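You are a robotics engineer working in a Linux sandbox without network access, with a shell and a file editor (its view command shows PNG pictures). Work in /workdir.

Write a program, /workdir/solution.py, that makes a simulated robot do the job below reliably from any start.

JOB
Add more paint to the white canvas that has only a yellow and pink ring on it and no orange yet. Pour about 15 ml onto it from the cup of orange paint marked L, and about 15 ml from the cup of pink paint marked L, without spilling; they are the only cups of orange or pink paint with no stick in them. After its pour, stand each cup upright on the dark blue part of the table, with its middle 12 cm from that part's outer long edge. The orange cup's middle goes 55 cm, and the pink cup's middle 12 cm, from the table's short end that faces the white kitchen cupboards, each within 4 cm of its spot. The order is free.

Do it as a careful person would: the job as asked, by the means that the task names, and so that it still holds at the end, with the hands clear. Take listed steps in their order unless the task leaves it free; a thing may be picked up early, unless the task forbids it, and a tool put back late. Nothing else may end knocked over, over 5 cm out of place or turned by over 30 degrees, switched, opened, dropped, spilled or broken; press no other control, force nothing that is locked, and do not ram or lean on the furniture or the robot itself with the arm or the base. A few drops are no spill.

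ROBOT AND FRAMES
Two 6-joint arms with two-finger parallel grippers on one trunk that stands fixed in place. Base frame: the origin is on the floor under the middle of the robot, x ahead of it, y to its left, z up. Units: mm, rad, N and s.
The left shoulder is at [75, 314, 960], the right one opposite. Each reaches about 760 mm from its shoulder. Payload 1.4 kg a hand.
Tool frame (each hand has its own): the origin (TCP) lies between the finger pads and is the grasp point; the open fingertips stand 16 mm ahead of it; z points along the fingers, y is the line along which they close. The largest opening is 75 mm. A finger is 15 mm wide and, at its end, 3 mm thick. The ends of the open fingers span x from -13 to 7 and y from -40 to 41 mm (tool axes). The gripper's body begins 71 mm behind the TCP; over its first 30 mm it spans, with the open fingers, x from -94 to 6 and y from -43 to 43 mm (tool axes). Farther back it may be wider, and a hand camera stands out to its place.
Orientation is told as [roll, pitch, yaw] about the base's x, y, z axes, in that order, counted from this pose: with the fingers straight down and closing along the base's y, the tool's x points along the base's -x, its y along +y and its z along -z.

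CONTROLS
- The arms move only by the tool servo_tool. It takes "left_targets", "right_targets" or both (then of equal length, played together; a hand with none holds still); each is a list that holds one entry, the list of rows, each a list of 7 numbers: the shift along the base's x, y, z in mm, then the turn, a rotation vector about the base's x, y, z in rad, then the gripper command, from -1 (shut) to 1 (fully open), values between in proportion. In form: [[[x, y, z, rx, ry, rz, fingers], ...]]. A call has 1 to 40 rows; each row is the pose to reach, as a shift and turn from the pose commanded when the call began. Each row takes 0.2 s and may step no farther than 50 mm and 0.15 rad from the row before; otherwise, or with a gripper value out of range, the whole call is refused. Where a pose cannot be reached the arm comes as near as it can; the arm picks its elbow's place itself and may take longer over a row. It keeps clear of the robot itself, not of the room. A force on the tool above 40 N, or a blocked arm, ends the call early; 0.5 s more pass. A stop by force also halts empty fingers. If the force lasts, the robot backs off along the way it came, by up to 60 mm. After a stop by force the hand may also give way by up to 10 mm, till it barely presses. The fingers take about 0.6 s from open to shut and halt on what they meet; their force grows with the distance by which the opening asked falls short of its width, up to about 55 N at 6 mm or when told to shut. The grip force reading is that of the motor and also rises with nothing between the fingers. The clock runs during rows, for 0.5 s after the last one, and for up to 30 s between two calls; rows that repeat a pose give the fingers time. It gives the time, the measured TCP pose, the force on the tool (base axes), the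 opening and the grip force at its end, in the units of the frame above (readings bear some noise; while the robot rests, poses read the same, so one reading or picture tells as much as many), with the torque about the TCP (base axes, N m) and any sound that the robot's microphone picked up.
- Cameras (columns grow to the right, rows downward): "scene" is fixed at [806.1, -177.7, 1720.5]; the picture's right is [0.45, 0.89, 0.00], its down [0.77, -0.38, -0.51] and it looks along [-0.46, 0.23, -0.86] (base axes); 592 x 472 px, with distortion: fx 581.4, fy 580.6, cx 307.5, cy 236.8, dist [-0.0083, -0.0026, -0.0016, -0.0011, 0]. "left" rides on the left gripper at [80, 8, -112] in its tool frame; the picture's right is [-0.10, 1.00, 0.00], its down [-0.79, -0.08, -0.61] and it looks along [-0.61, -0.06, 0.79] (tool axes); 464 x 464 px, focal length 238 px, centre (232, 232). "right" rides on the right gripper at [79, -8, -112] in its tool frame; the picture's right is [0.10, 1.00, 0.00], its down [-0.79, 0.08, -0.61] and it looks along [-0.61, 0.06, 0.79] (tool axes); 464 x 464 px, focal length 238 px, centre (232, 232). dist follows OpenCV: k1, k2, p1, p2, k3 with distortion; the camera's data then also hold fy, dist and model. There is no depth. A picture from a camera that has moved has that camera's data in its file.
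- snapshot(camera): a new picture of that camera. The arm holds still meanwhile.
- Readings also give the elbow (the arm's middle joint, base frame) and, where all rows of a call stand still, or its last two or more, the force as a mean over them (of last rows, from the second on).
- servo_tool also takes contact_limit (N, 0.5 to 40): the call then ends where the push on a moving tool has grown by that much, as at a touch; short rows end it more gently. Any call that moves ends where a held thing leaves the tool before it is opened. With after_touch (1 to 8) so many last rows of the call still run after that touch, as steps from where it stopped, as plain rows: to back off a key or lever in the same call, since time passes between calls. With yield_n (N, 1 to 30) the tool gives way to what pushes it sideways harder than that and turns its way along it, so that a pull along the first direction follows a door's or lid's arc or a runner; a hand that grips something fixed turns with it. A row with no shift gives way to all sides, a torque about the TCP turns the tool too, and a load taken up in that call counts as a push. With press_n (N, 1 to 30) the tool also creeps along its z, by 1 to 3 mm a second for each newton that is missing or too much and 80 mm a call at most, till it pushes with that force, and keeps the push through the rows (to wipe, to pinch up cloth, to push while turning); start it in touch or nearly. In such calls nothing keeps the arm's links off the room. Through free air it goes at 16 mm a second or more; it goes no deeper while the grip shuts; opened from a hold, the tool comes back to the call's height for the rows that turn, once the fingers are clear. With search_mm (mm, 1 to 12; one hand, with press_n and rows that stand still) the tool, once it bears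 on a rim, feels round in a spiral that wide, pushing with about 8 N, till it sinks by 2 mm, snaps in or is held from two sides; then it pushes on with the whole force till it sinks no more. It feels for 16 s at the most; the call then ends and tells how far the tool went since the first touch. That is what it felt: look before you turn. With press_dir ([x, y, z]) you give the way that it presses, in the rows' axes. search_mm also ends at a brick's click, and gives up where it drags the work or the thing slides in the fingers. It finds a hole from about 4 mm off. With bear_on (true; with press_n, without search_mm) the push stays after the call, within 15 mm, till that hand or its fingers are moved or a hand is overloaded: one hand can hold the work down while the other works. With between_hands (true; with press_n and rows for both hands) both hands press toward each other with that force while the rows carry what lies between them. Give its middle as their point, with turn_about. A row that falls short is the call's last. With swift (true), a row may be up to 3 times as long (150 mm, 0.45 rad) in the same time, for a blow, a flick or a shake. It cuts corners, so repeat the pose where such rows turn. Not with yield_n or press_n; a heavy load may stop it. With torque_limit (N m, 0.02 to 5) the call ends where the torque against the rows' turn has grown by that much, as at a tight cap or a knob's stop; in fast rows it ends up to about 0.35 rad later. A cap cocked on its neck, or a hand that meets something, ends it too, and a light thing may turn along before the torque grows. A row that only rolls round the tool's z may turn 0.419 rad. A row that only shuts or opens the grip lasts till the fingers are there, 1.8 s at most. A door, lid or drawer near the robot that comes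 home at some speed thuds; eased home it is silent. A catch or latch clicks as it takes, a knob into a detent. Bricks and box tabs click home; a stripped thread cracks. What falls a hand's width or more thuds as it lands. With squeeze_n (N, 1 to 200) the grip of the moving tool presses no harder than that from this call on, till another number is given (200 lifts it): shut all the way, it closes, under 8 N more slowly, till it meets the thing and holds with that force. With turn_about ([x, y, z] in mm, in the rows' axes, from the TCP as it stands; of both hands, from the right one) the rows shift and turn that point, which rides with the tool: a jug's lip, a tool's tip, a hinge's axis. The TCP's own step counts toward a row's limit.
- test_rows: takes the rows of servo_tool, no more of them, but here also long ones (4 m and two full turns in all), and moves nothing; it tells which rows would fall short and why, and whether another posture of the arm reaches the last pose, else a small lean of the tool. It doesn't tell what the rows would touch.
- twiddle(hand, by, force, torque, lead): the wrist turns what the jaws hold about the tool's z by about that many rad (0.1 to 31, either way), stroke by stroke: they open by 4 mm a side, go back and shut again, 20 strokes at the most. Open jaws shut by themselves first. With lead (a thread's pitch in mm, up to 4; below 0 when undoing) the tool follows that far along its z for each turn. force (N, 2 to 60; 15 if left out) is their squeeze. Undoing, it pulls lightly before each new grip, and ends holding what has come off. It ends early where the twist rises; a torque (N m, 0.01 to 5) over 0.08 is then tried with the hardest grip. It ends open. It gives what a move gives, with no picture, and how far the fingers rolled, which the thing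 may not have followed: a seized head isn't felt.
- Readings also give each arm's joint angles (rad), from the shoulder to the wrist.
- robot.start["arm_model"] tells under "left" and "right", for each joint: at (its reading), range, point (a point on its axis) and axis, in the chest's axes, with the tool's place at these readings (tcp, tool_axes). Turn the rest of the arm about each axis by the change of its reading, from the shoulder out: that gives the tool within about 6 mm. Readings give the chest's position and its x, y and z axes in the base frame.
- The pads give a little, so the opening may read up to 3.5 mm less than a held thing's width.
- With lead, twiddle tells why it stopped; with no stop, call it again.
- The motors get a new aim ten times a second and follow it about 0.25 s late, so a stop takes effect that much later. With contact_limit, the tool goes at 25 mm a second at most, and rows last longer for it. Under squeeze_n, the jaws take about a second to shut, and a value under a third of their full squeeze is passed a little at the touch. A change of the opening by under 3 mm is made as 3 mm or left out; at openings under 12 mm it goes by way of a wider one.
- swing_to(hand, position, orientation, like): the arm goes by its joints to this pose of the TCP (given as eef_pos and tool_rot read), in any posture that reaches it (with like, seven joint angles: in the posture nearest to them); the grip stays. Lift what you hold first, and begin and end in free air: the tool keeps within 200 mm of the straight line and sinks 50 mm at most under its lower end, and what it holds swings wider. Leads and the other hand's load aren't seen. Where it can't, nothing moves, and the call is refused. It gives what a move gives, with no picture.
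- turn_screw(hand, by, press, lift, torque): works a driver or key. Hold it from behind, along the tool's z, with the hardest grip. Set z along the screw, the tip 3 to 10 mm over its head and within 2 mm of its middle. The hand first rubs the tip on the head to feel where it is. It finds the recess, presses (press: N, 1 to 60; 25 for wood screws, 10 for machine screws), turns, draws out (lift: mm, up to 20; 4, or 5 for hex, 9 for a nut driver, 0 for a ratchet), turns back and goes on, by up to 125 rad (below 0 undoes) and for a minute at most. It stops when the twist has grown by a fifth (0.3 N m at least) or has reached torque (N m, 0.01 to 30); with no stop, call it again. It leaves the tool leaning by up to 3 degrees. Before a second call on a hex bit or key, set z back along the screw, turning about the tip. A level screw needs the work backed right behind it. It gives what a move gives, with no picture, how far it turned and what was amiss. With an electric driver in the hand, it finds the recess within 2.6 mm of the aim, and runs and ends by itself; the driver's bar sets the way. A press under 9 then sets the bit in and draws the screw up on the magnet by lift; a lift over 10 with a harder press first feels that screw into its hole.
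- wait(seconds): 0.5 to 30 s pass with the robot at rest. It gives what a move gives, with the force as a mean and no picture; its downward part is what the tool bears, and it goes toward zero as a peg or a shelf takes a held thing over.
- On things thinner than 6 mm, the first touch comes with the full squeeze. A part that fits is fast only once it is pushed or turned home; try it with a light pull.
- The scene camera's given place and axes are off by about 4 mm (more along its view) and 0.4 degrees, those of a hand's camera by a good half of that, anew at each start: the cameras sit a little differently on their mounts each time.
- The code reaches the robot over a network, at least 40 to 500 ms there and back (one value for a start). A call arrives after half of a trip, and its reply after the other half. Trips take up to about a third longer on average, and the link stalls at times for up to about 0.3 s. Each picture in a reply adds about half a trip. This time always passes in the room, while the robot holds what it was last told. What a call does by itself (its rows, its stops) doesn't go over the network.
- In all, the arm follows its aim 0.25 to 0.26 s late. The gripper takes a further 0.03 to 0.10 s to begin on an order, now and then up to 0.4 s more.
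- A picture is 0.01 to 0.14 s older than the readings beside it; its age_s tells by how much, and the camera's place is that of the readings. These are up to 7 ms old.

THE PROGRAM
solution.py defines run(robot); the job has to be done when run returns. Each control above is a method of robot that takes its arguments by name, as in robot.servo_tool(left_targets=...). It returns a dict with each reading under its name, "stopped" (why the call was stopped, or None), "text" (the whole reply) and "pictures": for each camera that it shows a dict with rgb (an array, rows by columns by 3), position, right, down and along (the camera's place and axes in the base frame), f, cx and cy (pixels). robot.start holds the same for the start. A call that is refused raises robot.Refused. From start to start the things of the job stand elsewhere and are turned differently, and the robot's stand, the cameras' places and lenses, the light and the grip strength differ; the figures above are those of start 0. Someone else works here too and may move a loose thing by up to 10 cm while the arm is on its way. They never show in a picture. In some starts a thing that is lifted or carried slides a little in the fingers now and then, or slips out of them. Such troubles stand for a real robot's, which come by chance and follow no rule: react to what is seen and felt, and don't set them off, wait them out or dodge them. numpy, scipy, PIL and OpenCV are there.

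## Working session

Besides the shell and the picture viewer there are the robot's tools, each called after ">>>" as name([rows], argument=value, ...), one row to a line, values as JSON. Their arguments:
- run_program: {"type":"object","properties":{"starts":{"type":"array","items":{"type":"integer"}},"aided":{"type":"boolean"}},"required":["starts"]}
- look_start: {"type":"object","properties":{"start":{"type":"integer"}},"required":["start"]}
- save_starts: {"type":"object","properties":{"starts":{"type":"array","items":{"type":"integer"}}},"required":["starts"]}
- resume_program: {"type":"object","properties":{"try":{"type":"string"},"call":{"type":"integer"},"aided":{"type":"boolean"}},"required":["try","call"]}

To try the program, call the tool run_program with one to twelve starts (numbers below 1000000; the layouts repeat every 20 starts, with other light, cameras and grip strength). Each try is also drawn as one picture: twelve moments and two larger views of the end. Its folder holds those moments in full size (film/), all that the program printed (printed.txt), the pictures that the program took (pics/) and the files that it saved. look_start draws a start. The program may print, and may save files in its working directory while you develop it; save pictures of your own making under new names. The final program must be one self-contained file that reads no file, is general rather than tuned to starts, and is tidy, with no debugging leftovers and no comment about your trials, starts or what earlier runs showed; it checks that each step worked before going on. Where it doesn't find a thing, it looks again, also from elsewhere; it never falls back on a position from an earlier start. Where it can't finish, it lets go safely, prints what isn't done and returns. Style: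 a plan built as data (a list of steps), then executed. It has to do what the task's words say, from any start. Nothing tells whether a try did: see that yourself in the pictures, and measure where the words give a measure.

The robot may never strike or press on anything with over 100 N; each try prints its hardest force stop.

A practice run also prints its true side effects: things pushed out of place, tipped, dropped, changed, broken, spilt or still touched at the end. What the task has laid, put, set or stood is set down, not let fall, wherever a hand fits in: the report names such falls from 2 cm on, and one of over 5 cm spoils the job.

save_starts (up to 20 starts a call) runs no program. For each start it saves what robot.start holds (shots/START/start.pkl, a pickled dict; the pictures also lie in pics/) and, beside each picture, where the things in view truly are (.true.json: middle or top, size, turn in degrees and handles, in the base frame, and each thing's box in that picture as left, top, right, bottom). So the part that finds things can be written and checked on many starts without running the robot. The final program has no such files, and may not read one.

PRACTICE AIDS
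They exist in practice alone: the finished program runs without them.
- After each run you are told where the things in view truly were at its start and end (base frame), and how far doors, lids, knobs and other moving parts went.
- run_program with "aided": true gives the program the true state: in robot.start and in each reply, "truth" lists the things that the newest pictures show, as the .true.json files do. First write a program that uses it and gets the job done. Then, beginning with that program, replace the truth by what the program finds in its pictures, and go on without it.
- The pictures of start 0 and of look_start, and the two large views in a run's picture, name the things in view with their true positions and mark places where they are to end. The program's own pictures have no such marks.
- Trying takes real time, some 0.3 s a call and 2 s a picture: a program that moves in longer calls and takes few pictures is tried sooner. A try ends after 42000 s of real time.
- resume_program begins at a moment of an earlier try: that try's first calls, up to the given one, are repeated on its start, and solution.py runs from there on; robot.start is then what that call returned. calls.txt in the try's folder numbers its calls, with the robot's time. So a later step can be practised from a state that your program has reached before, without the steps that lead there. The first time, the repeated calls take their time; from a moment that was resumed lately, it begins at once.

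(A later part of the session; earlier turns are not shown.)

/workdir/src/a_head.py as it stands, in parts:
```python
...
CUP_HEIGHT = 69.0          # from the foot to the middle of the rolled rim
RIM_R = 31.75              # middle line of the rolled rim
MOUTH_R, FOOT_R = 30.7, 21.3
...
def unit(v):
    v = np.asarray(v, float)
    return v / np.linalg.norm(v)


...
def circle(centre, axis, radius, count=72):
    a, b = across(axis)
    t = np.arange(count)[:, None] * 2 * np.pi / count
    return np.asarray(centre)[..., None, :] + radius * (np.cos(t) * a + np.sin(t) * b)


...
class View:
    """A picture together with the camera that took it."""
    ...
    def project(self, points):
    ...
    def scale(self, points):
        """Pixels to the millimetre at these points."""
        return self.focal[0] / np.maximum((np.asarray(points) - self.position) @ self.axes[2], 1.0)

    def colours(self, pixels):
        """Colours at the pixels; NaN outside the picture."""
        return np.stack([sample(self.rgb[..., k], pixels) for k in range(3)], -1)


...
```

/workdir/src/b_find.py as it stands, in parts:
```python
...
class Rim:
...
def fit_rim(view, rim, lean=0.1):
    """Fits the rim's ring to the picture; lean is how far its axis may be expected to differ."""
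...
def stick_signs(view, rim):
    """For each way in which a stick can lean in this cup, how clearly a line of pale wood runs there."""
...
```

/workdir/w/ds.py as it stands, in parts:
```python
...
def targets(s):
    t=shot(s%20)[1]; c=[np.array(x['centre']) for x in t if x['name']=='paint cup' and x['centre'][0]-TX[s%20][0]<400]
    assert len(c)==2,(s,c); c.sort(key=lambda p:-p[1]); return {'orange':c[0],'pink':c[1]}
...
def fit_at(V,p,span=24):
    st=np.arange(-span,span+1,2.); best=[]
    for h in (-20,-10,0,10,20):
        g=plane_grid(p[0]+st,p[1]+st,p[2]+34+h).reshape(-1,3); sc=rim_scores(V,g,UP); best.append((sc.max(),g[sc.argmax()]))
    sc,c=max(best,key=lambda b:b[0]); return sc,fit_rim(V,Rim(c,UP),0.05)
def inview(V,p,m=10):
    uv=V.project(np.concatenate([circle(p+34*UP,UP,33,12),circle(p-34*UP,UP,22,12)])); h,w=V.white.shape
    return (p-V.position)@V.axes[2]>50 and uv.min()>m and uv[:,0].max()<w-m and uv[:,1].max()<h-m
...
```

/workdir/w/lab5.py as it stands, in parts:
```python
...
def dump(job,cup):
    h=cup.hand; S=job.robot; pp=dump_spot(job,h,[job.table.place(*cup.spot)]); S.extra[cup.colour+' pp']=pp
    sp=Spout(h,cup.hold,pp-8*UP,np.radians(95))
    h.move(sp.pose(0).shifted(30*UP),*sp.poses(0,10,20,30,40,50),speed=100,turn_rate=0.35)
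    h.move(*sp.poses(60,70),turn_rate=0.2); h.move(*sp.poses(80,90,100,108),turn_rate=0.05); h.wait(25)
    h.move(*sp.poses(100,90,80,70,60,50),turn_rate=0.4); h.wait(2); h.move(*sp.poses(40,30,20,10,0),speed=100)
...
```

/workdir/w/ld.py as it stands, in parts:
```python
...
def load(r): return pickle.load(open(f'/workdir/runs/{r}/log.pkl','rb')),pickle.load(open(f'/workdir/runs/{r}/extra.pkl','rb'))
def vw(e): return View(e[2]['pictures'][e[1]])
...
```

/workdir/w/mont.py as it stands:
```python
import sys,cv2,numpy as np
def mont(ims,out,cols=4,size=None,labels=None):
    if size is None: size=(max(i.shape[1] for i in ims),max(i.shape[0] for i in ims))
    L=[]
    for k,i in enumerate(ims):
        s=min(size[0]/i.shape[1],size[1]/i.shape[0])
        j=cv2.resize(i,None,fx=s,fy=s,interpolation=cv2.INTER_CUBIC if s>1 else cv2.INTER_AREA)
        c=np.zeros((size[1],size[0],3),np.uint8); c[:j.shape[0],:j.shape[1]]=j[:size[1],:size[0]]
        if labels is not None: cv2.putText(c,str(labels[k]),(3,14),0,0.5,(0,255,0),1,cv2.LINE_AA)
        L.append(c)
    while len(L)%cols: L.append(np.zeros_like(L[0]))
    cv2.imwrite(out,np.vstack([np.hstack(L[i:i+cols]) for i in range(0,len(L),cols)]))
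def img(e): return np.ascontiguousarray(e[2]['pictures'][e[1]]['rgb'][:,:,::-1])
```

```bash
cd /workdir; cat src/e_job.py; cat w/lab5.py w/flag.py w/build.sh
```

```text
# ---------------------------------------------------------------- the job

@dataclass
class Cup:
    colour: str
    spot: tuple                    # its distances from the table's long edge and short end
    hand: Hand = None
    stood: np.ndarray = None       # its rim's middle where it last stood
    hold: Rim = None               # its rim in the tool's frame, while it is held
    poured: float = 0.0
    trim: np.ndarray = field(default_factory=lambda: np.zeros(3))      # added to the spot to make up for a miss
    in_vain: list = field(default_factory=list)                        # places where it was sought and not found

    def rim(self):
        pose = self.hand.pose
        return Rim(pose.position + pose.rotation @ self.hold.centre, pose.rotation @ self.hold.axis)

    def held_at(self, rim):
        pose = self.hand.pose
        self.hold = Rim(pose.rotation.T @ (rim.centre - pose.position), pose.rotation.T @ rim.axis)


class Job:
    def __init__(self, robot):
        self.robot = robot
        self.hands = [Hand(robot, side) for side in ("left", "right")]
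        self.cups = {colour: Cup(colour, spot) for colour, spot in SPOTS.items()}
        self.table = self.canvas = self.chart = None

    # ---- looking

    def free_hands(self):
        busy = [cup.hand for cup in self.cups.values() if cup.hold]
        return [hand for hand in self.hands if hand not in busy]

    def withdraw(self):
        for hand in self.free_hands():
            hand.rest()

    def outlooks(self):
        """Views of the table, as many as are asked for: the scene camera's, then the free hands'."""
        self.withdraw()
        yield View(self.robot.snapshot(camera="scene")["pictures"]["scene"])
        for hand in self.free_hands():
            for yaw, lean in ((0.0, 12), (-0.4 * hand.outward, 28)):
                hand.move(hand.rise(), hand.with_eye_at(hand.pivot + [130, 0, TABLE_Z + 350], yaw, lean))
                yield hand.look()
            hand.rest()

    def note_canvas(self, view):
        canvas = find_canvas(view, self.canvas and self.canvas.centre)
        if canvas:
            self.canvas, self.chart = canvas, paint_chart(view, canvas.centre, 100)

    def survey(self):
        views = []
        for view in self.outlooks():
            views.append(view)
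            self.table = self.table or find_table(views)
            if not self.canvas:
                self.note_canvas(view)
            if self.table and self.canvas:
                return
        raise Failed("the canvas isn't seen" if self.table else "the table's corner isn't seen")

    def locate(self, cup):
        """The rim of the cup of this colour that has no stick, as the hand that is to take it sees it."""
        def unlikeness(place):
            doubt = 150 * sum(level_distance(place, other) < 50 for other in cup.in_vain)
            if cup.stood is not None:
                return doubt + level_distance(place, cup.stood)
            return doubt + self.table.distances(place)[0]

        places = []
        for count, view in enumerate(self.outlooks()):
            if count == 0:
                self.note_canvas(view)
            rims = find_cups(view, cup.colour, np.arange(200, 800, 2.0), np.arange(-480, 600, 2.0))
            places += [place for place in (on_table(view, rim) for rim in rims) if self.canvas.gap(place) > 0
                       and all(level_distance(place, other) > 50 for other in places)]
            if places and not cup.in_vain:
                break
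        if not places:
            raise Failed(f"no {cup.colour} cup is seen")
        place, spot = min(places, key=unlikeness), self.table.place(*cup.spot)
        cup.hand = min(self.hands, key=lambda hand: max(hand.radius(place), hand.radius(spot)))
        sightings = self.inspect(cup, place)
        if len(sightings) < 2 or has_stick(sightings):
            cup.in_vain.append(place)
            raise Failed(f"no {cup.colour} cup without a stick stands where one was seen")
        return sightings[-1][1]

    def inspect(self, cup, place):
        """Close views, from both sides and then head on, of the cup at or near a place, each with its rim."""
        hand, sightings = cup.hand, []
        swings = [-0.5 * hand.outward, 0.5 * hand.outward, 0.0]
        for count in range(6):
            if count == len(swings):
                break
            yaw = hand.bearing(place) + swings[count]
            poses = (hand.with_eye_at(place - back * heading(yaw) + up * UP, yaw, lean)
                     for back, up, lean in ((120, 138, 30), (160, 128, 36), (200, 120, 42), (80, 150, 20)))
            pose = next(filter(hand.reaches, poses), None)
            if pose is None:
                continue
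            hand.move(hand.rise(), pose)
            view, steps = hand.look(), np.arange(-130, 131, 2.0)
            rims = find_cups(view, cup.colour, place[0] + steps, place[1] + steps, (-10, 0, 10, 20))
            rim = min(rims, key=lambda rim: level_distance(rim.centre, place), default=None)
            if rim is None or level_distance(rim.centre, place) > 135:
                continue
            if level_distance(rim.centre, place) > 45:
                sightings, swings = [], swings[:count + 1] + swings[:3]
            else:
                sightings.append((view, fit_rim(view, rim, 0.2)))
            place = rim.centre
        return sightings

    def check_hold(self, cup):
        """Measures anew how the cup sits in the fingers, and gives the view that shows it."""
        if cup.hand.width < 35:
            raise Failed(f"the {cup.colour} cup isn't in the fingers")
        view = cup.hand.look()
        rim = fit_outline(view, cup.rim(), 0.88)
        if rim.support > 0.65:
            cup.held_at(rim)
        return view

    # ---- picking up

    def pick_up(self, cup):
        if cup.hold:
            return
        rim = self.locate(cup)
        hand = cup.hand

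        def grasp(yaw, lean):
            upright = turn(np.cross(UP, rim.axis))
            return Pose(rim.centre - upright @ (21 * UP + 4 * heading(yaw)), upright @ reaching(yaw, lean))

        ways = [(yaw, lean) for lean in (50, 58) for yaw in hand.approaches(rim.centre)]
        way = next((way for way in ways if hand.has_room(grasp(*way))), None)
        if way is None:
            raise Failed(f"the {cup.colour} cup is out of reach")
        hand.move(grasp(*way).drawn_back(55).shifted(70 * UP), speed=100)
        for distance in (55, 30):
            hand.move(grasp(*way).drawn_back(distance), speed=60, within=4)
            rim = fit_outline(hand.look(), rim)
            if rim.support < 0.62:
                raise Failed(f"the {cup.colour} cup no longer stands before the fingers")
        hand.move(grasp(*way).drawn_back(26), grasp(*way), speed=50, within=3)
        hand.grip(-1.0, squeeze_n=SQUEEZE)
        cup.stood = rim.centre
        cup.held_at(rim)
        self.check_hold(cup)
        cup.stood = cup.rim().centre
        hand.move(hand.pose.shifted(55 * UP), speed=60)
        self.check_hold(cup)

    # ---- pouring

    def pour(self, cup):
        if cup.poured:
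            raise Failed(f"the pour broke off after about {cup.poured:.0f} ml")
        self.pick_up(cup)
        hand, helper = cup.hand, self.free_hands()[0]
        spouts = (Spout(hand, cup.hold, self.canvas.centre, swing) for swing in np.radians((97, 112, 82)))
        spout = next((spout for spout in spouts if hand.reaches(*spout.poses(0, 25, 50, 70, 86))), None)
        if spout is None:
            raise Failed("the canvas is out of reach")
        try:
            hand.move(hand.rise(spout.pose(0).position[2] - 10), *spout.poses(0, 10, 20, 30, 40, 50),
                      speed=100, turn_rate=0.35)
            self.take_aim(cup, spout)
            gauge = self.set_watch(helper, cup, spout)
            self.meter(helper, cup, spout, gauge)
        finally:
            self.tip_back(cup, spout)
        helper.rest()

    def take_aim(self, cup, spout):
        """Brings the lip over the middle of the paint as the pouring hand's own camera sees it."""
        for _ in range(4):
            view = self.check_hold(cup)
            middle = match_chart(view.without(cup_outline(view, cup.rim())), self.chart, spout.aim)
            if middle is None:
                raise Failed("the ring isn't seen under the cup")
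            change = level_distance(middle, spout.aim)
            spout.aim, spout.hold = middle, cup.hold
            cup.hand.move(spout.pose(50), speed=60, within=5)
            if change < 12:
                return
        raise Failed("the cup doesn't settle over the ring")

    def set_watch(self, helper, cup, spout):
        """Places the other hand's camera where it sees under the cup, and gives a gauge for its pictures."""
        for swing in np.radians((48, 38, 58, 28)):
            yaw = spout.bearing(90) + cup.hand.outward * swing
            pose = helper.with_eye_at(spout.aim - 275 * heading(yaw) + 185 * UP, yaw, 34)
            if not helper.reaches(pose):
                continue
            helper.move(helper.rise(), pose)
            self.take_aim(cup, spout)
            cup.hand.move(*spout.poses(55, 60), turn_rate=0.15)
            view = helper.look()
            canvas = find_canvas(view, spout.aim)
            view = canvas and aligned(view, canvas)
            if view:
                if level_distance(canvas.centre, self.canvas.centre) > 50:
                    self.canvas = canvas
                return Gauge(view, canvas, cup.colour)
            cup.hand.move(spout.pose(50))
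        raise Failed("the other hand gets no view of the canvas")

    def meter(self, helper, cup, spout, gauge):
        """Tips by degrees till the pool's width shows a known amount, then on by the angle that the rest takes."""
        def tip(by):
            # Rocking the cup about its axis keeps the thick paint from hanging at the lip.
            nonlocal tilt, roll
            cup.hand.play([spout.pose(*angles) for angles in np.linspace((tilt, roll), (tilt + by, -roll), 13)[1:]])
            tilt, roll = tilt + by, -roll
            return np.pi / 4 * gauge.width(helper.look()) ** 2 * POOL_DEPTHS[layer] / 1000

        tilt, roll, layer = 60.0, 7.0, sum(other.poured > 0 for other in self.cups.values())
        cup.hand.move(spout.pose(tilt, roll), turn_rate=0.15)
        while cup.poured < GAUGED[layer]:
            if tilt > (90 if cup.poured else 84):
                cup.poured = max(cup.poured, 1.0)
                raise Failed("too little paint is seen to arrive")
            cup.poured = tip(1.0)
        further = max(DOSE - cup.poured, 0.0) / FLOW
        for _ in range(round(further)):
            tip(further / round(further))
            cup.poured += FLOW * further / round(further)
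        print(f"Poured about {cup.poured:.0f} ml of {cup.colour} paint.")

    def tip_back(self, cup, spout):
        """Ends the flow, lets the lip drip off over the canvas and brings the cup upright."""
        tilt = np.degrees(angle_between(cup.rim().axis, UP))
        if tilt > 47:
            cup.hand.move(*spout.poses(max(tilt - 12, 45), 45))
            cup.hand.wait(3)
        cup.hand.move(*spout.poses(*[degrees for degrees in (30, 20, 10) if degrees < tilt], 0), speed=100)

    # ---- setting down

    def free_spot(self, cup):
        """The cup's spot, or a place close to it if the canvas has come too near."""
        steps = np.arange(-20, 21, 4.0)
        shifts = plane_grid(steps, steps, 0).reshape(-1, 3)
        spot = self.table.place(*cup.spot) + cup.trim
        spot = spot + min(shifts, key=lambda shift: np.linalg.norm(shift) - 3 * min(self.canvas.gap(spot + shift), 40))
        if self.canvas.gap(spot) < 28:
            raise Failed(f"the canvas covers the {cup.colour} cup's spot")
        return spot

    def stand(self, cup):
        self.pick_up(cup)
        self.set_down(cup, self.free_spot(cup))

    def set_down(self, cup, place):
        hand, goal = cup.hand, np.array([place[0], place[1], cup.stood[2]])

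        def over(yaw, height):
            rotation = turn((yaw - hand.pose.yaw()) * UP) @ hand.pose.rotation
            rotation = turn(np.cross(rotation @ cup.hold.axis, UP)) @ rotation
            return Pose(goal + height * UP - rotation @ cup.hold.centre, rotation)

        yaw = next((yaw for yaw in hand.approaches(goal) if hand.has_room(over(yaw, 0))), None)
        if yaw is None:
            raise Failed("the place is out of reach")
        hand.move(hand.rise(over(yaw, 90).position[2]), over(yaw, 90), over(yaw, 35), speed=100)
        self.check_hold(cup)
        hand.move(over(yaw, 14), speed=40, within=4)
        hand.play([hand.pose.shifted(-depth * UP) for depth in range(2, 29, 2)], contact_limit=4)
        self.check_hold(cup)
        if cup.rim().centre[2] > goal[2] + 8:
            hand.move(over(yaw, 2), speed=25)
        cup.hold, cup.stood = None, goal
        hand.let_go()
        hand.rest()

    def miss(self, cup):
        """How far the standing cup is from its spot."""
        spot, steps = self.table.place(*cup.spot), np.arange(-130, 131, 2.0)
        view = next(self.outlooks())
        places = [on_table(view, rim) for rim in find_cups(view, cup.colour, spot[0] + steps, spot[1] + steps)]
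        places = [place for place in places if self.canvas.gap(place) > 15]
        if not places:
            places = [rim.centre - cup.trim for _, rim in self.inspect(cup, spot + CUP_HEIGHT * UP)[-1:]]
        if not places:
            raise Failed(f"the {cup.colour} cup isn't seen standing on its spot")
        return (min(places, key=lambda place: level_distance(place, spot)) - spot) * [1, 1, 0]

    def confirm(self, cup):
        """Sees that the cup stands on its spot, and stands it anew if it is well off."""
        if cup.hold:
            self.stand(cup)
        miss = self.miss(cup)
        if np.linalg.norm(miss) > 25:
            if np.linalg.norm(miss) < 60:
                cup.trim = cup.trim - miss
            self.stand(cup)
            miss = self.miss(cup)
        if np.linalg.norm(miss) > 36:
            raise Failed(f"the {cup.colour} cup stands {np.linalg.norm(miss):.0f} mm off its spot")
        print(f"The {cup.colour} cup stands {np.linalg.norm(miss):.0f} mm from its spot.")

    # ---- when a step fails

    def recover(self):
        """Forgets a cup that has left the fingers, and takes empty hands out of the way."""
        for hand in self.hands:
            hand.wait(0.5)
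        for cup in self.cups.values():
            if cup.hold and cup.hand.width < 35:
                cup.hold = None
        for hand in self.free_hands():
            if hand.fingers < 1 or hand.pose.position[2] < TABLE_Z + 110:
                hand.let_go()
            hand.rest()

    def put_back(self, cup):
        """Stands a cup that is still held where it came from."""
        if cup.hold:
            self.set_down(cup, cup.stood)


# ---------------------------------------------------------------- the plan

@dataclass
class Step:
    title: str
    action: Callable
    colour: str = None
    needs: "Step" = None           # an earlier step without which this one is left out


def make_plan():
    survey = Step("find the table and the canvas", Job.survey)
    plan, checks = [survey], []
    for colour in SPOTS:
        pick_up = Step(f"pick up the {colour} cup", Job.pick_up, colour, survey)
        stand = Step(f"stand the {colour} cup on its spot", Job.stand, colour, pick_up)
        plan += [pick_up,
                 Step(f"pour the {colour} paint", Job.pour, colour, pick_up),
                 stand,
                 Step(f"free the hand of the {colour} cup", Job.put_back, colour)]
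        checks.append(Step(f"check the {colour} cup's place", Job.confirm, colour, stand))
    clearing = [Step(f"let go of the {colour} cup", Job.put_back, colour) for colour in SPOTS]
    return plan + checks + clearing + [Step("draw the hands clear", Job.withdraw)]


def attempt(job, step, tries=4):
    """Runs a step, recovering and trying again where it fails; says whether it was done."""
    arguments = [job.cups[step.colour]] if step.colour else []
    for count in range(tries + 1):
        try:
            if count:
                job.recover()
            if count < tries:
                step.action(job, *arguments)
                return True
        except (Failed, job.robot.Refused, ValueError) as trouble:
            print(f"Trying to {step.title}: {trouble}")
    return False


def run(robot):
    job, undone = Job(robot), []
    for step in make_plan():
        if step.needs in undone or not attempt(job, step):
            undone.append(step)
    print("Not done: " + "; ".join(step.title for step in undone) + "." if undone else "The job is done.")


# ======== lab
import pickle,sys
np.set_printoptions(precision=1,suppress=True,linewidth=160)
class Spy:
    def __init__(s,r):
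        s.r=r; s.start=r.start; s.Refused=r.Refused; s.last=r.start; s.log=[]; s.extra={}; s.moves=[]
    def tag(s):
        f=sys._getframe(); names=[]; col=''
        while f:
            if f.f_code.co_name in dir(Job)+['dump','levels'] and not f.f_code.co_name.startswith('__'): names.append(f.f_code.co_name)
            c=f.f_locals.get('cup')
            if isinstance(c,Cup): col=c.colour
            f=f.f_back
        return col+' '+'/'.join(names[::-1])
    def snapshot(s,camera):
        r=s.r.snapshot(camera=camera)
        s.log.append((s.tag(),camera,r,{k:v for k,v in s.last.items() if k not in('pictures','text','arm_model','truth')})); return r
    def _n(s,r):
        s.last=r; s.moves.append((s.tag(),{k:v for k,v in r.items() if k not in('pictures','truth')})); return r
    def servo_tool(s,**k): return s._n(s.r.servo_tool(**k))
    def wait(s,**k): return s._n(s.r.wait(**k))
    def test_rows(s,**k): return s.r.test_rows(**k)
    def save(s):
        pickle.dump(s.log,open('log.pkl','wb')); pickle.dump((s.extra,s.moves),open('extra.pkl','wb'))
def dump_spot(job,h,avoid):
    T,C=job.table,job.canvas
    g=plane_grid(np.arange(250,650,10.),np.arange(100,520,10.)*h.outward,TABLE_Z).reshape(-1,3)
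    def sc(p):
        d=T.distances(p); r=h.radius(p)
        return min(d[0]+10,270-d[0],d[1]+10,C.gap(p),*[np.linalg.norm((p-a)[:2])-40 for a in avoid],75)-0.03*abs(r-450)-0.02*abs(p[1])-100*(r>540 or r<300)
    return max(g,key=sc)
def dump(job,cup):
    h=cup.hand; S=job.robot; pp=dump_spot(job,h,[job.table.place(*cup.spot)]); S.extra[cup.colour+' pp']=pp
    sp=Spout(h,cup.hold,pp-8*UP,np.radians(95))
    h.move(sp.pose(0).shifted(30*UP),*sp.poses(0,10,20,30,40,50),speed=100,turn_rate=0.35)
    h.move(*sp.poses(60,70),turn_rate=0.2); h.move(*sp.poses(80,90,100,108),turn_rate=0.05); h.wait(25)
    h.move(*sp.poses(100,90,80,70,60,50),turn_rate=0.4); h.wait(2); h.move(*sp.poses(40,30,20,10,0),speed=100)
_run,_pour,_meter,_set=run,Job.pour,Job.meter,Job.set_down
def pour(job,cup):
    if MODE!='total': _pour(job,cup)
    if MODE!='clean': dump(job,cup)
def meter(job,helper,cup,spout,gauge):
    S=job.robot; W=[]; w0=gauge.width
    def width(v): W.append(w0(v)); return W[-1]
    gauge.width=width; S.extra[cup.colour+' gauge']=(gauge.pixels,gauge.cast,gauge.old,W,spout.aim,cup.hold.centre,cup.hold.axis); S.extra['C']=(job.canvas.centre,job.canvas.yaw)
    _meter(job,helper,cup,spout,gauge); print([int(w) for w in W if w],len(W))
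Job.pour,Job.meter=pour,meter
def run(robot):
    S=Spy(robot)
    try: _run(S)
    finally: S.save()
MODE='rest'
#!/bin/bash
cd /workdir; cat src/*.py "$@" > solution.py
```

```bash
cd /workdir/w; cat t44.py; cat t43.py | head -60; cat ld.py ds.py; ls ../runs | tail -5; ls ../runs/020* | head
```

```text
from ds import *
G=pickle.load(open('G.pkl','rb'))
def stick_signs(view, rim, warm=1.15,q=0.4):
    outward = circle(np.zeros(3), rim.axis, 1.0, 120)
    tops = rim.centre + (MOUTH_R - 1.5) * outward
    cast = np.nanmedian(view.colours(view.project(circle(rim.centre, rim.axis, RIM_R))), 0)
    signs = []
    for out, aside in ((-17, 0), (-12, -12), (-12, 12), (-6, 0), (0, -12), (0, 12), (4, 0)):
        lengths = tops - (rim.centre - (CUP_HEIGHT - 3) * rim.axis + out * outward + aside * np.cross(rim.axis, outward))
        sticks = tops[:, None] + np.linspace(-0.15, 0.33, 20)[:, None] * lengths[:, None]
        flanks = np.cross(lengths, tops - view.position)
        flanks *= 8.5 / np.linalg.norm(flanks, axis=1, keepdims=True)
        rgb = view.colours(view.project(sticks + np.array([0, -1, 1])[:, None, None, None] * flanks[:, None]))
        red, green, blue = np.moveaxis(np.log((rgb + 10) / (cast + 10)), -1, 0)
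        middle, left, right = np.stack([2 * (red - blue), 2 * green - red - blue, (red + green + blue) / 4], -1)
        line = np.sqrt(np.maximum(((middle - left) * (middle - right)).sum(-1), 0))
        woody = ((red - blue > np.log(warm)) & (green - red > -0.35) & (green < red) & (green > blue) & (rgb[..., 0] < 250))[0]
        signs.append(np.quantile(np.nan_to_num(line) * woody, q, axis=1))
    return maximum_filter(np.array(signs), (1, 5), mode="wrap")
for kw in [dict(warm=w,q=q) for w in (1.1,1.15,1.2) for q in (0.4,0.5)]:
    T=[];F=[]
    for r,col,vs in G:
        vs=[v for v in vs if v[1][2]>0.6]
        if len(vs)<2: continue
        S=np.array([stick_signs(View(p),Rim(*rim),**kw) for p,rim,sw,sc in vs])
        (T if col=='target' else F).append(np.median(S,0).max()*100)
    print(kw,np.sort(T)[-5:].round(),np.sort(F)[:6].round())
exec(open('t42.py').read().split('import itertools')[0])
kw=dict(q=0.4,mode=1,lo=-0.15,flank=8.5); R=[]
for r,col,vs in G:
    if len(vs)<2: continue
    S=np.array([maximum_filter(signs(View(p),Rim(*rim),**kw),(1,5),mode='wrap') for p,rim,sw,sc in vs]); m=np.median(S,0); i=np.unravel_index(m.argmax(),m.shape)
    R.append((col=='target',m.max(),r,vs,i,S[:,i[0],i[1]]))
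ims=[];lab=[]
for x in sorted([x for x in R if x[0]],key=lambda x:-x[1])[:3]+sorted([x for x in R if not x[0]],key=lambda x:x[1])[:6]:
    for k,(p,rim,sw,sc) in enumerate((x[3]*2)[:3]):
        V=View(p); rim=Rim(*rim); im=np.ascontiguousarray(p['rgb'][:,:,::-1]); t=x[4][1]*np.pi/60
        a=unit(np.cross([0,1,0],rim.axis)); out=np.cos(t)*a+np.sin(t)*np.cross(rim.axis,a); rad,tan=[(-17,0),(-12,-12),(-12,12),(-6,0),(0,-12),(0,12),(4,0)][x[4][0]]
        top=rim.centre+29.2*out; ft=rim.centre-66*rim.axis+rad*out+tan*np.cross(rim.axis,out)
        for q in V.project(top+np.array([-0.15,0.33])[:,None]*(top-ft)): cv2.circle(im,tuple(q.round().astype(int)),1,(0,0,255),-1)
        u=V.project(rim.centre).astype(int); kk=int(62*V.scale(rim.centre)); im=cv2.copyMakeBorder(im,200,200,200,200,0)
        ims.append(im[200+u[1]-kk:200+u[1]+kk,200+u[0]-kk:200+u[0]+kk][::-1,::-1].copy()); lab.append('%s %.2f s%.2f'%(x[2][9:],x[5][k%len(x[5])],rim.support))
mont(ims,'o.png',9,(210,210),lab)
print(sorted(round(x[1],2) for x in R if x[0]));print(sorted(round(x[1],2) for x in R if not x[0]))
import sys,pickle,json,glob; sys.path.insert(0,'/workdir/w')
from mont import mont,img
exec(''.join(open(f).read() for f in sorted(glob.glob('/workdir/src/*.py'))))
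np.set_printoptions(precision=1,suppress=True,linewidth=170)
def load(r): return pickle.load(open(f'/workdir/runs/{r}/log.pkl','rb')),pickle.load(open(f'/workdir/runs/{r}/extra.pkl','rb'))
def vw(e): return View(e[2]['pictures'][e[1]])
def get(L,tag,cam=None): return [e for e in L if e[0]==tag and (cam is None or e[1]==cam)]
def things(r):
    t=r.get('truth',[])
    return t['things'] if isinstance(t,dict) else t
def puddle(V,pp,col):
    g=plane_grid(pp[0]+np.arange(-90,90,.5),pp[1]+np.arange(-90,90,.5),802); rgb=np.nan_to_num(V.colours(V.project(g)))
    m=paint_mask(rgb,col,0.45); n,lb,st,_=cv2.connectedComponentsWithStats(m.astype(np.uint8))
    if n<2: return 0,rgb
    k=1+st[1:,4].argmax(); hull=cv2.convexHull(np.argwhere(lb==k)[:,::-1].astype(np.int32)); c=hull[:,0].mean(0); M=cv2.moments(hull); c=np.array([M['m10'],M['m01']])/M['m00']
    r0=np.sqrt(M['m00']/np.pi); R=(rgb[...,0]/255)**1.0; rs=[]
    rr=np.arange(r0-14,r0+14,.25)
    for t in np.arange(0,2*np.pi,np.pi/36):
        p=map_coordinates(R,[c[1]+rr*np.sin(t),c[0]+rr*np.cos(t)],order=1); lo,hi=p[-12:].mean(),p[:20].mean()
        rs.append(rr[0]+0.25*np.clip((p-lo)/(hi-lo),0,1).sum() if hi-lo>0.3 else np.nan)
    rs=np.array(rs)/2; rs[np.abs(rs-np.nanmedian(rs))>5]=np.nan
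    return np.pi*np.nanmean(rs**2),rgb
from ld import *
import os
TX={0:(285,-280),1:(285,-380),2:(335,-330),3:(335,-330),4:(235,-330),5:(335,-330),6:(285,-330),7:(235,-280),8:(235,-280),9:(285,-330),10:(285,-280),11:(285,-280),12:(235,-280),13:(235,-330),14:(235,-330),15:(185,-280),16:(335,-330),17:(285,-380),18:(335,-330),19:(285,-280)}
FIX=[((437,52),'pink'),((443,117),'yellow'),((435,203),'orange'),((447,380),'yellow'),((438,516),'pink'),((436,583),'yellow'),((446,669),'orange'),((443,771),'pink'),((471,838),'yellow')]
def shot(s):
    d=pickle.load(open(f'/workdir/shots/{s}/start.pkl','rb')); t=json.load(open(f'/workdir/shots/{s}/pics/000_scene.true.json'))['things']; return d,t
def targets(s):
    t=shot(s%20)[1]; c=[np.array(x['centre']) for x in t if x['name']=='paint cup' and x['centre'][0]-TX[s%20][0]<400]
    assert len(c)==2,(s,c); c.sort(key=lambda p:-p[1]); return {'orange':c[0],'pink':c[1]}
def fixed(s): return [(np.array([TX[s%20][0]+p[0],TX[s%20][1]+p[1],837.]),c) for p,c in FIX]
def fit_at(V,p,span=24):
    st=np.arange(-span,span+1,2.); best=[]
    for h in (-20,-10,0,10,20):
        g=plane_grid(p[0]+st,p[1]+st,p[2]+34+h).reshape(-1,3); sc=rim_scores(V,g,UP); best.append((sc.max(),g[sc.argmax()]))
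    sc,c=max(best,key=lambda b:b[0]); return sc,fit_rim(V,Rim(c,UP),0.05)
def inview(V,p,m=10):
    uv=V.project(np.concatenate([circle(p+34*UP,UP,33,12),circle(p-34*UP,UP,22,12)])); h,w=V.white.shape
    return (p-V.position)@V.axes[2]>50 and uv.min()>m and uv[:,0].max()<w-m and uv[:,1].max()<h-m
def build():
    D=[]
    for s in range(80):
        d,t=shot(s); V=View(d['pictures']['scene'])
        for p,c,stick in [(p,c,False) for c,p in targets(s).items()]+[(p,c,True) for p,c in fixed(s)]:
            if inview(V,p,2): sc,r=fit_at(V,p,16); D.append(dict(s=s,kind='scene',pic=d['pictures']['scene'],rim=(r.centre,r.axis,r.support),score=sc,col=c,stick=stick,p=p))
    for r in sorted(os.listdir('/workdir/runs')):
        if r<'012' or not os.path.exists(f'/workdir/runs/{r}/log.pkl'): continue
        s=int(r.split('start')[1]); L,_=load(r)
        for e in L:
            if 'inspect' in e[0] and 'pick_up' in e[0]:
                V=vw(e); tr=[np.array(x['centre']) for x in things(e[2]) if x['name']=='paint cup' and x['tilt']<5]
                for p,c,stick in [(p,c,False) for c,p in targets(s).items() if any(level_distance(p,q)<5 for q in tr)]+[(p,c,True) for p,c in fixed(s)]:
                    if inview(V,p) and level_distance(p,V.position)<330: sc,rr=fit_at(V,p); D.append(dict(s=s,run=r,kind='hand',pic=e[2]['pictures'][e[1]],rim=(rr.centre,rr.axis,rr.support),score=sc,col=c,stick=stick,p=p))
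    pickle.dump(D,open('/workdir/w/D.pkl','wb')); return D
if __name__=='__main__':
    D=build()
    for kind in ('scene','hand'):
        for st in (False,True):
            d=[x for x in D if x['kind']==kind and x['stick']==st]; print(kind,st,len(d),'score',np.percentile([x['score']*100 for x in d],[0,2,10,50]),'support',np.percentile([x['rim'][2]*100 for x in d],[0,2,10,50]))
020_start12
020_start16
020_start17
020_start18
020_start19
../runs/020_start10:
calls.txt
extra.pkl
film
film.png
log.pkl
pics
printed.txt
solution.py
```

```bash
cd /workdir/w; ls ../runs | awk -F_ '{print $1}' | uniq -c | tr '\n' ' '; cat > t51.py <<'E'
from ds import *
G=pickle.load(open('G.pkl','rb')); have={g[0] for g in G}; print(sorted(have)); n=len(G)
for r in sorted(os.listdir('/workdir/runs')):
    if r in have or r<'017' or not os.path.exists(f'/workdir/runs/{r}/log.pkl'): continue
    s=int(r.split('start')[1]); L,_=load(r); groups=[]; prev=None
    for e in L:
        if 'inspect' in e[0] and 'pick_up' in e[0]:
            if prev!=e[0]: groups.append([])
            groups[-1].append(e)
        prev=e[0]
    for g in groups:
        col=g[0][0].split()[0]; p=targets(s)[col]; vs=[]
        for e in g[-3:]:
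            V=vw(e)
            if not inview(V,p): continue
            sc,rr=fit_at(V,p); rr=fit_rim(V,rr,0.2)
            if rr.support>0.6: vs.append((e[2]['pictures'][e[1]],(rr.centre,rr.axis,rr.support),0,sc))
        if len(vs)>=2: G.append([r,'target',vs])
print(n,len(G),sum(g[1]=='target' for g in G))
pickle.dump(G,open('G2.pkl','wb'))
E
python3 t51.py
```

```text
      1 002       1 003       1 004       1 005       1 006       1 007       3 008       3 009       4 010       4 011       2 012      10 013      12 014       8 018       1 019       6 020 ['018_start24', '018_start27', '018_start28', '018_start30', '018_start31', '018_start33', '018_start35', '018_start48']
52 62 26
```

```bash
cd /workdir/w; cat lab6.py; cat > t52.py <<'E'
from ds import *
G=pickle.load(open('G2.pkl','rb'))
R=[]
for r,col,vs in G:
    vs=[v for v in vs if v[1][2]>0.6]
    if len(vs)<2: continue
    S=np.array([stick_signs(View(p),Rim(*rim)) for p,rim,sw,sc in vs]); m=np.median(S,0); i=np.unravel_index(m.argmax(),m.shape)
    R.append((col=='target',m.max(),r,vs,i,S[:,i[0],i[1]],S.min(0).max()))
for t in (True,False): print(t,[(round(x[1]*100),round(x[6]*100)) for x in sorted([x for x in R if x[0]==t],key=lambda x:x[1])])
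ims=[];lab=[]
for x in sorted([x for x in R if x[0]],key=lambda x:-x[1])[:3]+sorted([x for x in R if not x[0]],key=lambda x:x[6])[:6]:
    for k,(p,rim,sw,sc) in enumerate((x[3]*2)[:3]):
        V=View(p); rim=Rim(*rim); im=np.ascontiguousarray(p['rgb'][:,:,::-1]); t=x[4][1]*np.pi/60
        a=unit(np.cross([0,1,0],rim.axis)); out=np.cos(t)*a+np.sin(t)*np.cross(rim.axis,a); rad,tan=[(-17,0),(-12,-12),(-12,12),(-6,0),(0,-12),(0,12),(4,0)][x[4][0]]
        top=rim.centre+29.2*out; ft=rim.centre-66*rim.axis+rad*out+tan*np.cross(rim.axis,out)
        for q in V.project(top+np.array([-0.15,0.33])[:,None]*(top-ft)): cv2.circle(im,tuple(q.round().astype(int)),1,(0,0,255),-1)
        u=V.project(rim.centre).astype(int); kk=int(62*V.scale(rim.centre)); im=cv2.copyMakeBorder(im,200,200,200,200,0)
        ims.append(im[200+u[1]-kk:200+u[1]+kk,200+u[0]-kk:200+u[0]+kk][::-1,::-1].copy()); lab.append('%s %.2f s%.2f'%(x[2][9:],x[5][k%len(x[5])],rim.support))
mont(ims,'o.png',9,(210,210),lab)
E
python3 t52.py
```

```text
FIX=[((437,52),'pink'),((435,203),'orange'),((438,516),'pink'),((446,669),'orange'),((443,771),'pink')]
def run(robot):
    S=Spy(robot); job=Job(S); job.withdraw()
    tr=robot.start['truth']; ft=S.snapshot('scene')
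    tops=[t for t in tr+ft['truth'] if t['name']=='pouring table']
    job.survey(); c=job.table.corner; c=np.array([round((c[0]-35)/50)*50+35,round((c[1]-20)/50)*50+20,0])
    P=[(np.array(t['centre']),'target') for t in tr if t['name']=='paint cup' and t['centre'][0]-c[0]<400]
    P+=[(c+[p[0],p[1],837],col) for p,col in FIX]
    rec=[]
    try:
      for hand in job.hands:
        for p,col in sorted(P,key=lambda a:-a[0][1]*hand.outward):
            if (p[1]>0)!=(hand.outward>0): continue
            place=p+34*UP
            for sw in (0.5*hand.outward,0,-0.5*hand.outward):
                yaw=hand.bearing(place)+sw
                poses=(hand.with_eye_at(place-back*heading(yaw)+up*UP,yaw,lean) for back,up,lean in ((120,138,30),(160,128,36),(200,120,42),(80,150,20)))
                pose=next(filter(hand.reaches,poses),None)
                if pose:
                    hand.move(hand.rise(),pose); hand.look(); rec.append((p,col,sw,len(S.log)-1))
        hand.rest()
    finally:
        S.extra['rec']=rec; S.save(); print(len(rec))
True [(0, 0), (0, 0), (0, 0), (0, 0), (0, 0), (0, 0), (0, 0), (0, 0), (0, 0), (0, 0), (0, 0), (0, 0), (0, 0), (0, 0), (0, 0), (0, 0), (0, 0), (0, 0), (0, 0), (0, 0), (0, 0), (0, 0), (0, 0), (0, 0), (0, 0), (31, 0)]
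False [(34, 0), (44, 38), (44, 40), (45, 44), (47, 43), (47, 46), (48, 44), (48, 42), (49, 45), (49, 47), (49, 49), (50, 48), (50, 47), (51, 48), (52, 0), (52, 45), (52, 41), (52, 0), (53, 39), (54, 42), (54, 40), (55, 25), (56, 55), (58, 52), (58, 34), (59, 28), (63, 56), (68, 50)]
```

View /workdir/w/o.png

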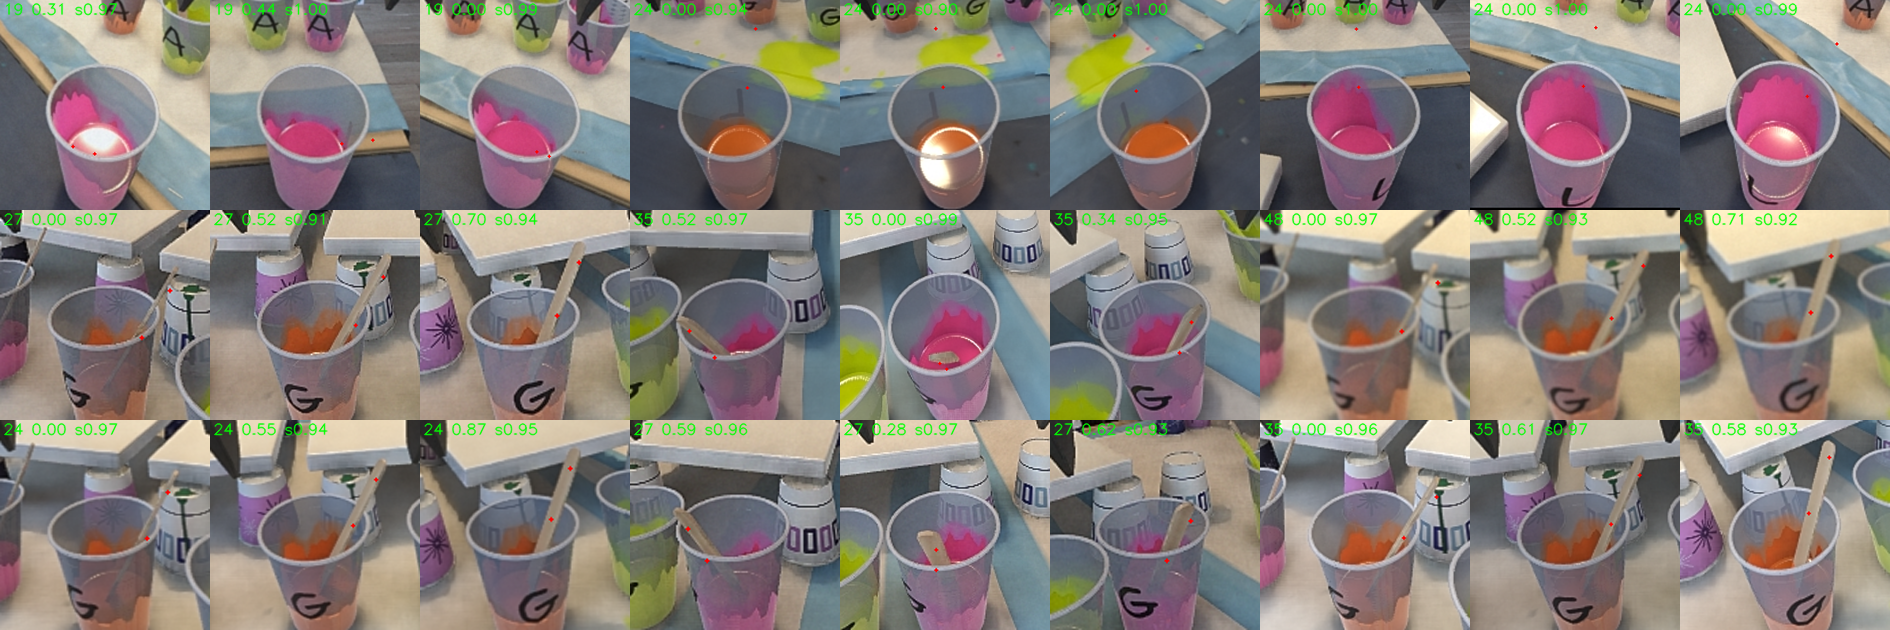

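```bash
cd /workdir/w; cat > t53.py <<'E'
from ds import *
G=pickle.load(open('G2.pkl','rb'))
def stick_signs(view, rim, fore=0.4, top=9):
    outward = circle(np.zeros(3), rim.axis, 1.0, 120)
    tops, foot = rim.centre + (MOUTH_R - 1.5) * outward, rim.centre - (CUP_HEIGHT - 3) * rim.axis
    cast = np.nanmedian(view.colours(view.project(circle(rim.centre, rim.axis, RIM_R))), 0)
    signs = []
    for out, aside in ((-17, 0), (-12, -12), (-12, 12), (-6, 0), (0, -12), (0, 12), (4, 0)):
        lengths = tops - (foot + out * outward + aside * np.cross(rim.axis, outward))
        sticks = tops[:, None] + np.linspace(-0.15, 0.33, 20)[:, None] * lengths[:, None]
        flanks = np.cross(lengths, unit(rim.centre-view.position)*0+(tops - view.position)/np.linalg.norm(tops - view.position,axis=1,keepdims=True))[:, None]
        ext=np.linalg.norm(flanks, axis=-1, keepdims=True)
        flanks *= 8.5 / ext
        rgb = view.colours(view.project([sticks, sticks - flanks, sticks + flanks]))
        red, green, blue = np.moveaxis(np.log((rgb + 10) / (cast + 10)), -1, 0)
        middle, left, right = np.stack([2 * (red - blue), 2 * green - red - blue, (red + green + blue) / 4], -1)
        line = np.sqrt(np.maximum(((middle - left) * (middle - right)).sum(-1), 0))
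        woody = (red - blue > 0.085) & (red-blue<top) & (red - green < 0.35) & (red > green) & (green > blue) & (rgb[..., 0] < 250)
        signs.append(np.quantile(np.nan_to_num(line) * woody[0], 0.4, axis=1)*(ext[:,0,0]>fore))
    return maximum_filter(np.array(signs), (1, 5), mode="wrap")
for kw in [dict(fore=f,top=t) for f in (0,15,20,25,30) for t in (9,0.6,0.5,0.45,0.4)]:
    T=[];F=[];T1=[]
    for r,col,vs in G:
        vs=[v for v in vs if v[1][2]>0.6]
        if len(vs)<2: continue
        S=np.array([stick_signs(View(p),Rim(*rim),**kw) for p,rim,sw,sc in vs])
        (T if col=='target' else F).append(np.median(S,0).max()*100)
        if col=='target': T1+=list(S.max((1,2))*100)
    print(kw,np.sort(T)[-2:].round(),np.sort(F)[:4].round(),'single-view target hits',(np.array(T1)>20).sum(),len(T1))
E
python3 t53.py
```

```text
{'fore': 0, 'top': 9} [ 0. 31.] [34. 44. 44. 45.] single-view target hits 14 74
{'fore': 0, 'top': 0.6} [ 0. 31.] [34. 44. 44. 45.] single-view target hits 10 74
{'fore': 0, 'top': 0.5} [ 0. 31.] [34. 44. 44. 45.] single-view target hits 9 74
{'fore': 0, 'top': 0.45} [0. 0.] [34. 44. 44. 45.] single-view target hits 5 74
{'fore': 0, 'top': 0.4} [0. 0.] [34. 44. 44. 45.] single-view target hits 5 74
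{'fore': 15, 'top': 9} [ 0. 31.] [34. 44. 44. 45.] single-view target hits 10 74
{'fore': 15, 'top': 0.6} [ 0. 31.] [34. 44. 44. 45.] single-view target hits 10 74
{'fore': 15, 'top': 0.5} [ 0. 31.] [34. 44. 44. 45.] single-view target hits 9 74
{'fore': 15, 'top': 0.45} [0. 0.] [34. 44. 44. 45.] single-view target hits 5 74
{'fore': 15, 'top': 0.4} [0. 0.] [34. 44. 44. 45.] single-view target hits 5 74
{'fore': 20, 'top': 9} [0. 0.] [34. 44. 44. 45.] single-view target hits 10 74
{'fore': 20, 'top': 0.6} [0. 0.] [34. 44. 44. 45.] single-view target hits 10 74
{'fore': 20, 'top': 0.5} [0. 0.] [34. 44. 44. 45.] single-view target hits 9 74
{'fore': 20, 'top': 0.45} [0. 0.] [34. 44. 44. 45.] single-view target hits 5 74
{'fore': 20, 'top': 0.4} [0. 0.] [34. 44. 44. 45.] single-view target hits 5 74
{'fore': 25, 'top': 9} [0. 0.] [34. 44. 44. 45.] single-view target hits 7 74
{'fore': 25, 'top': 0.6} [0. 0.] [34. 44. 44. 45.] single-view target hits 7 74
{'fore': 25, 'top': 0.5} [0. 0.] [34. 44. 44. 45.] single-view target hits 7 74
{'fore': 25, 'top': 0.45} [0. 0.] [34. 44. 44. 45.] single-view target hits 5 74
{'fore': 25, 'top': 0.4} [0. 0.] [34. 44. 44. 45.] single-view target hits 5 74
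{'fore': 30, 'top': 9} [0. 0.] [ 0. 44. 44. 45.] single-view target hits 6 74
{'fore': 30, 'top': 0.6} [0. 0.] [ 0. 44. 44. 45.] single-view target hits 6 74
{'fore': 30, 'top': 0.5} [0. 0.] [ 0. 44. 44. 45.] single-view target hits 5 74
{'fore': 30, 'top': 0.45} [0. 0.] [ 0. 44. 44. 45.] single-view target hits 4 74
{'fore': 30, 'top': 0.4} [0. 0.] [ 0. 44. 44. 45.] single-view target hits 4 74
```

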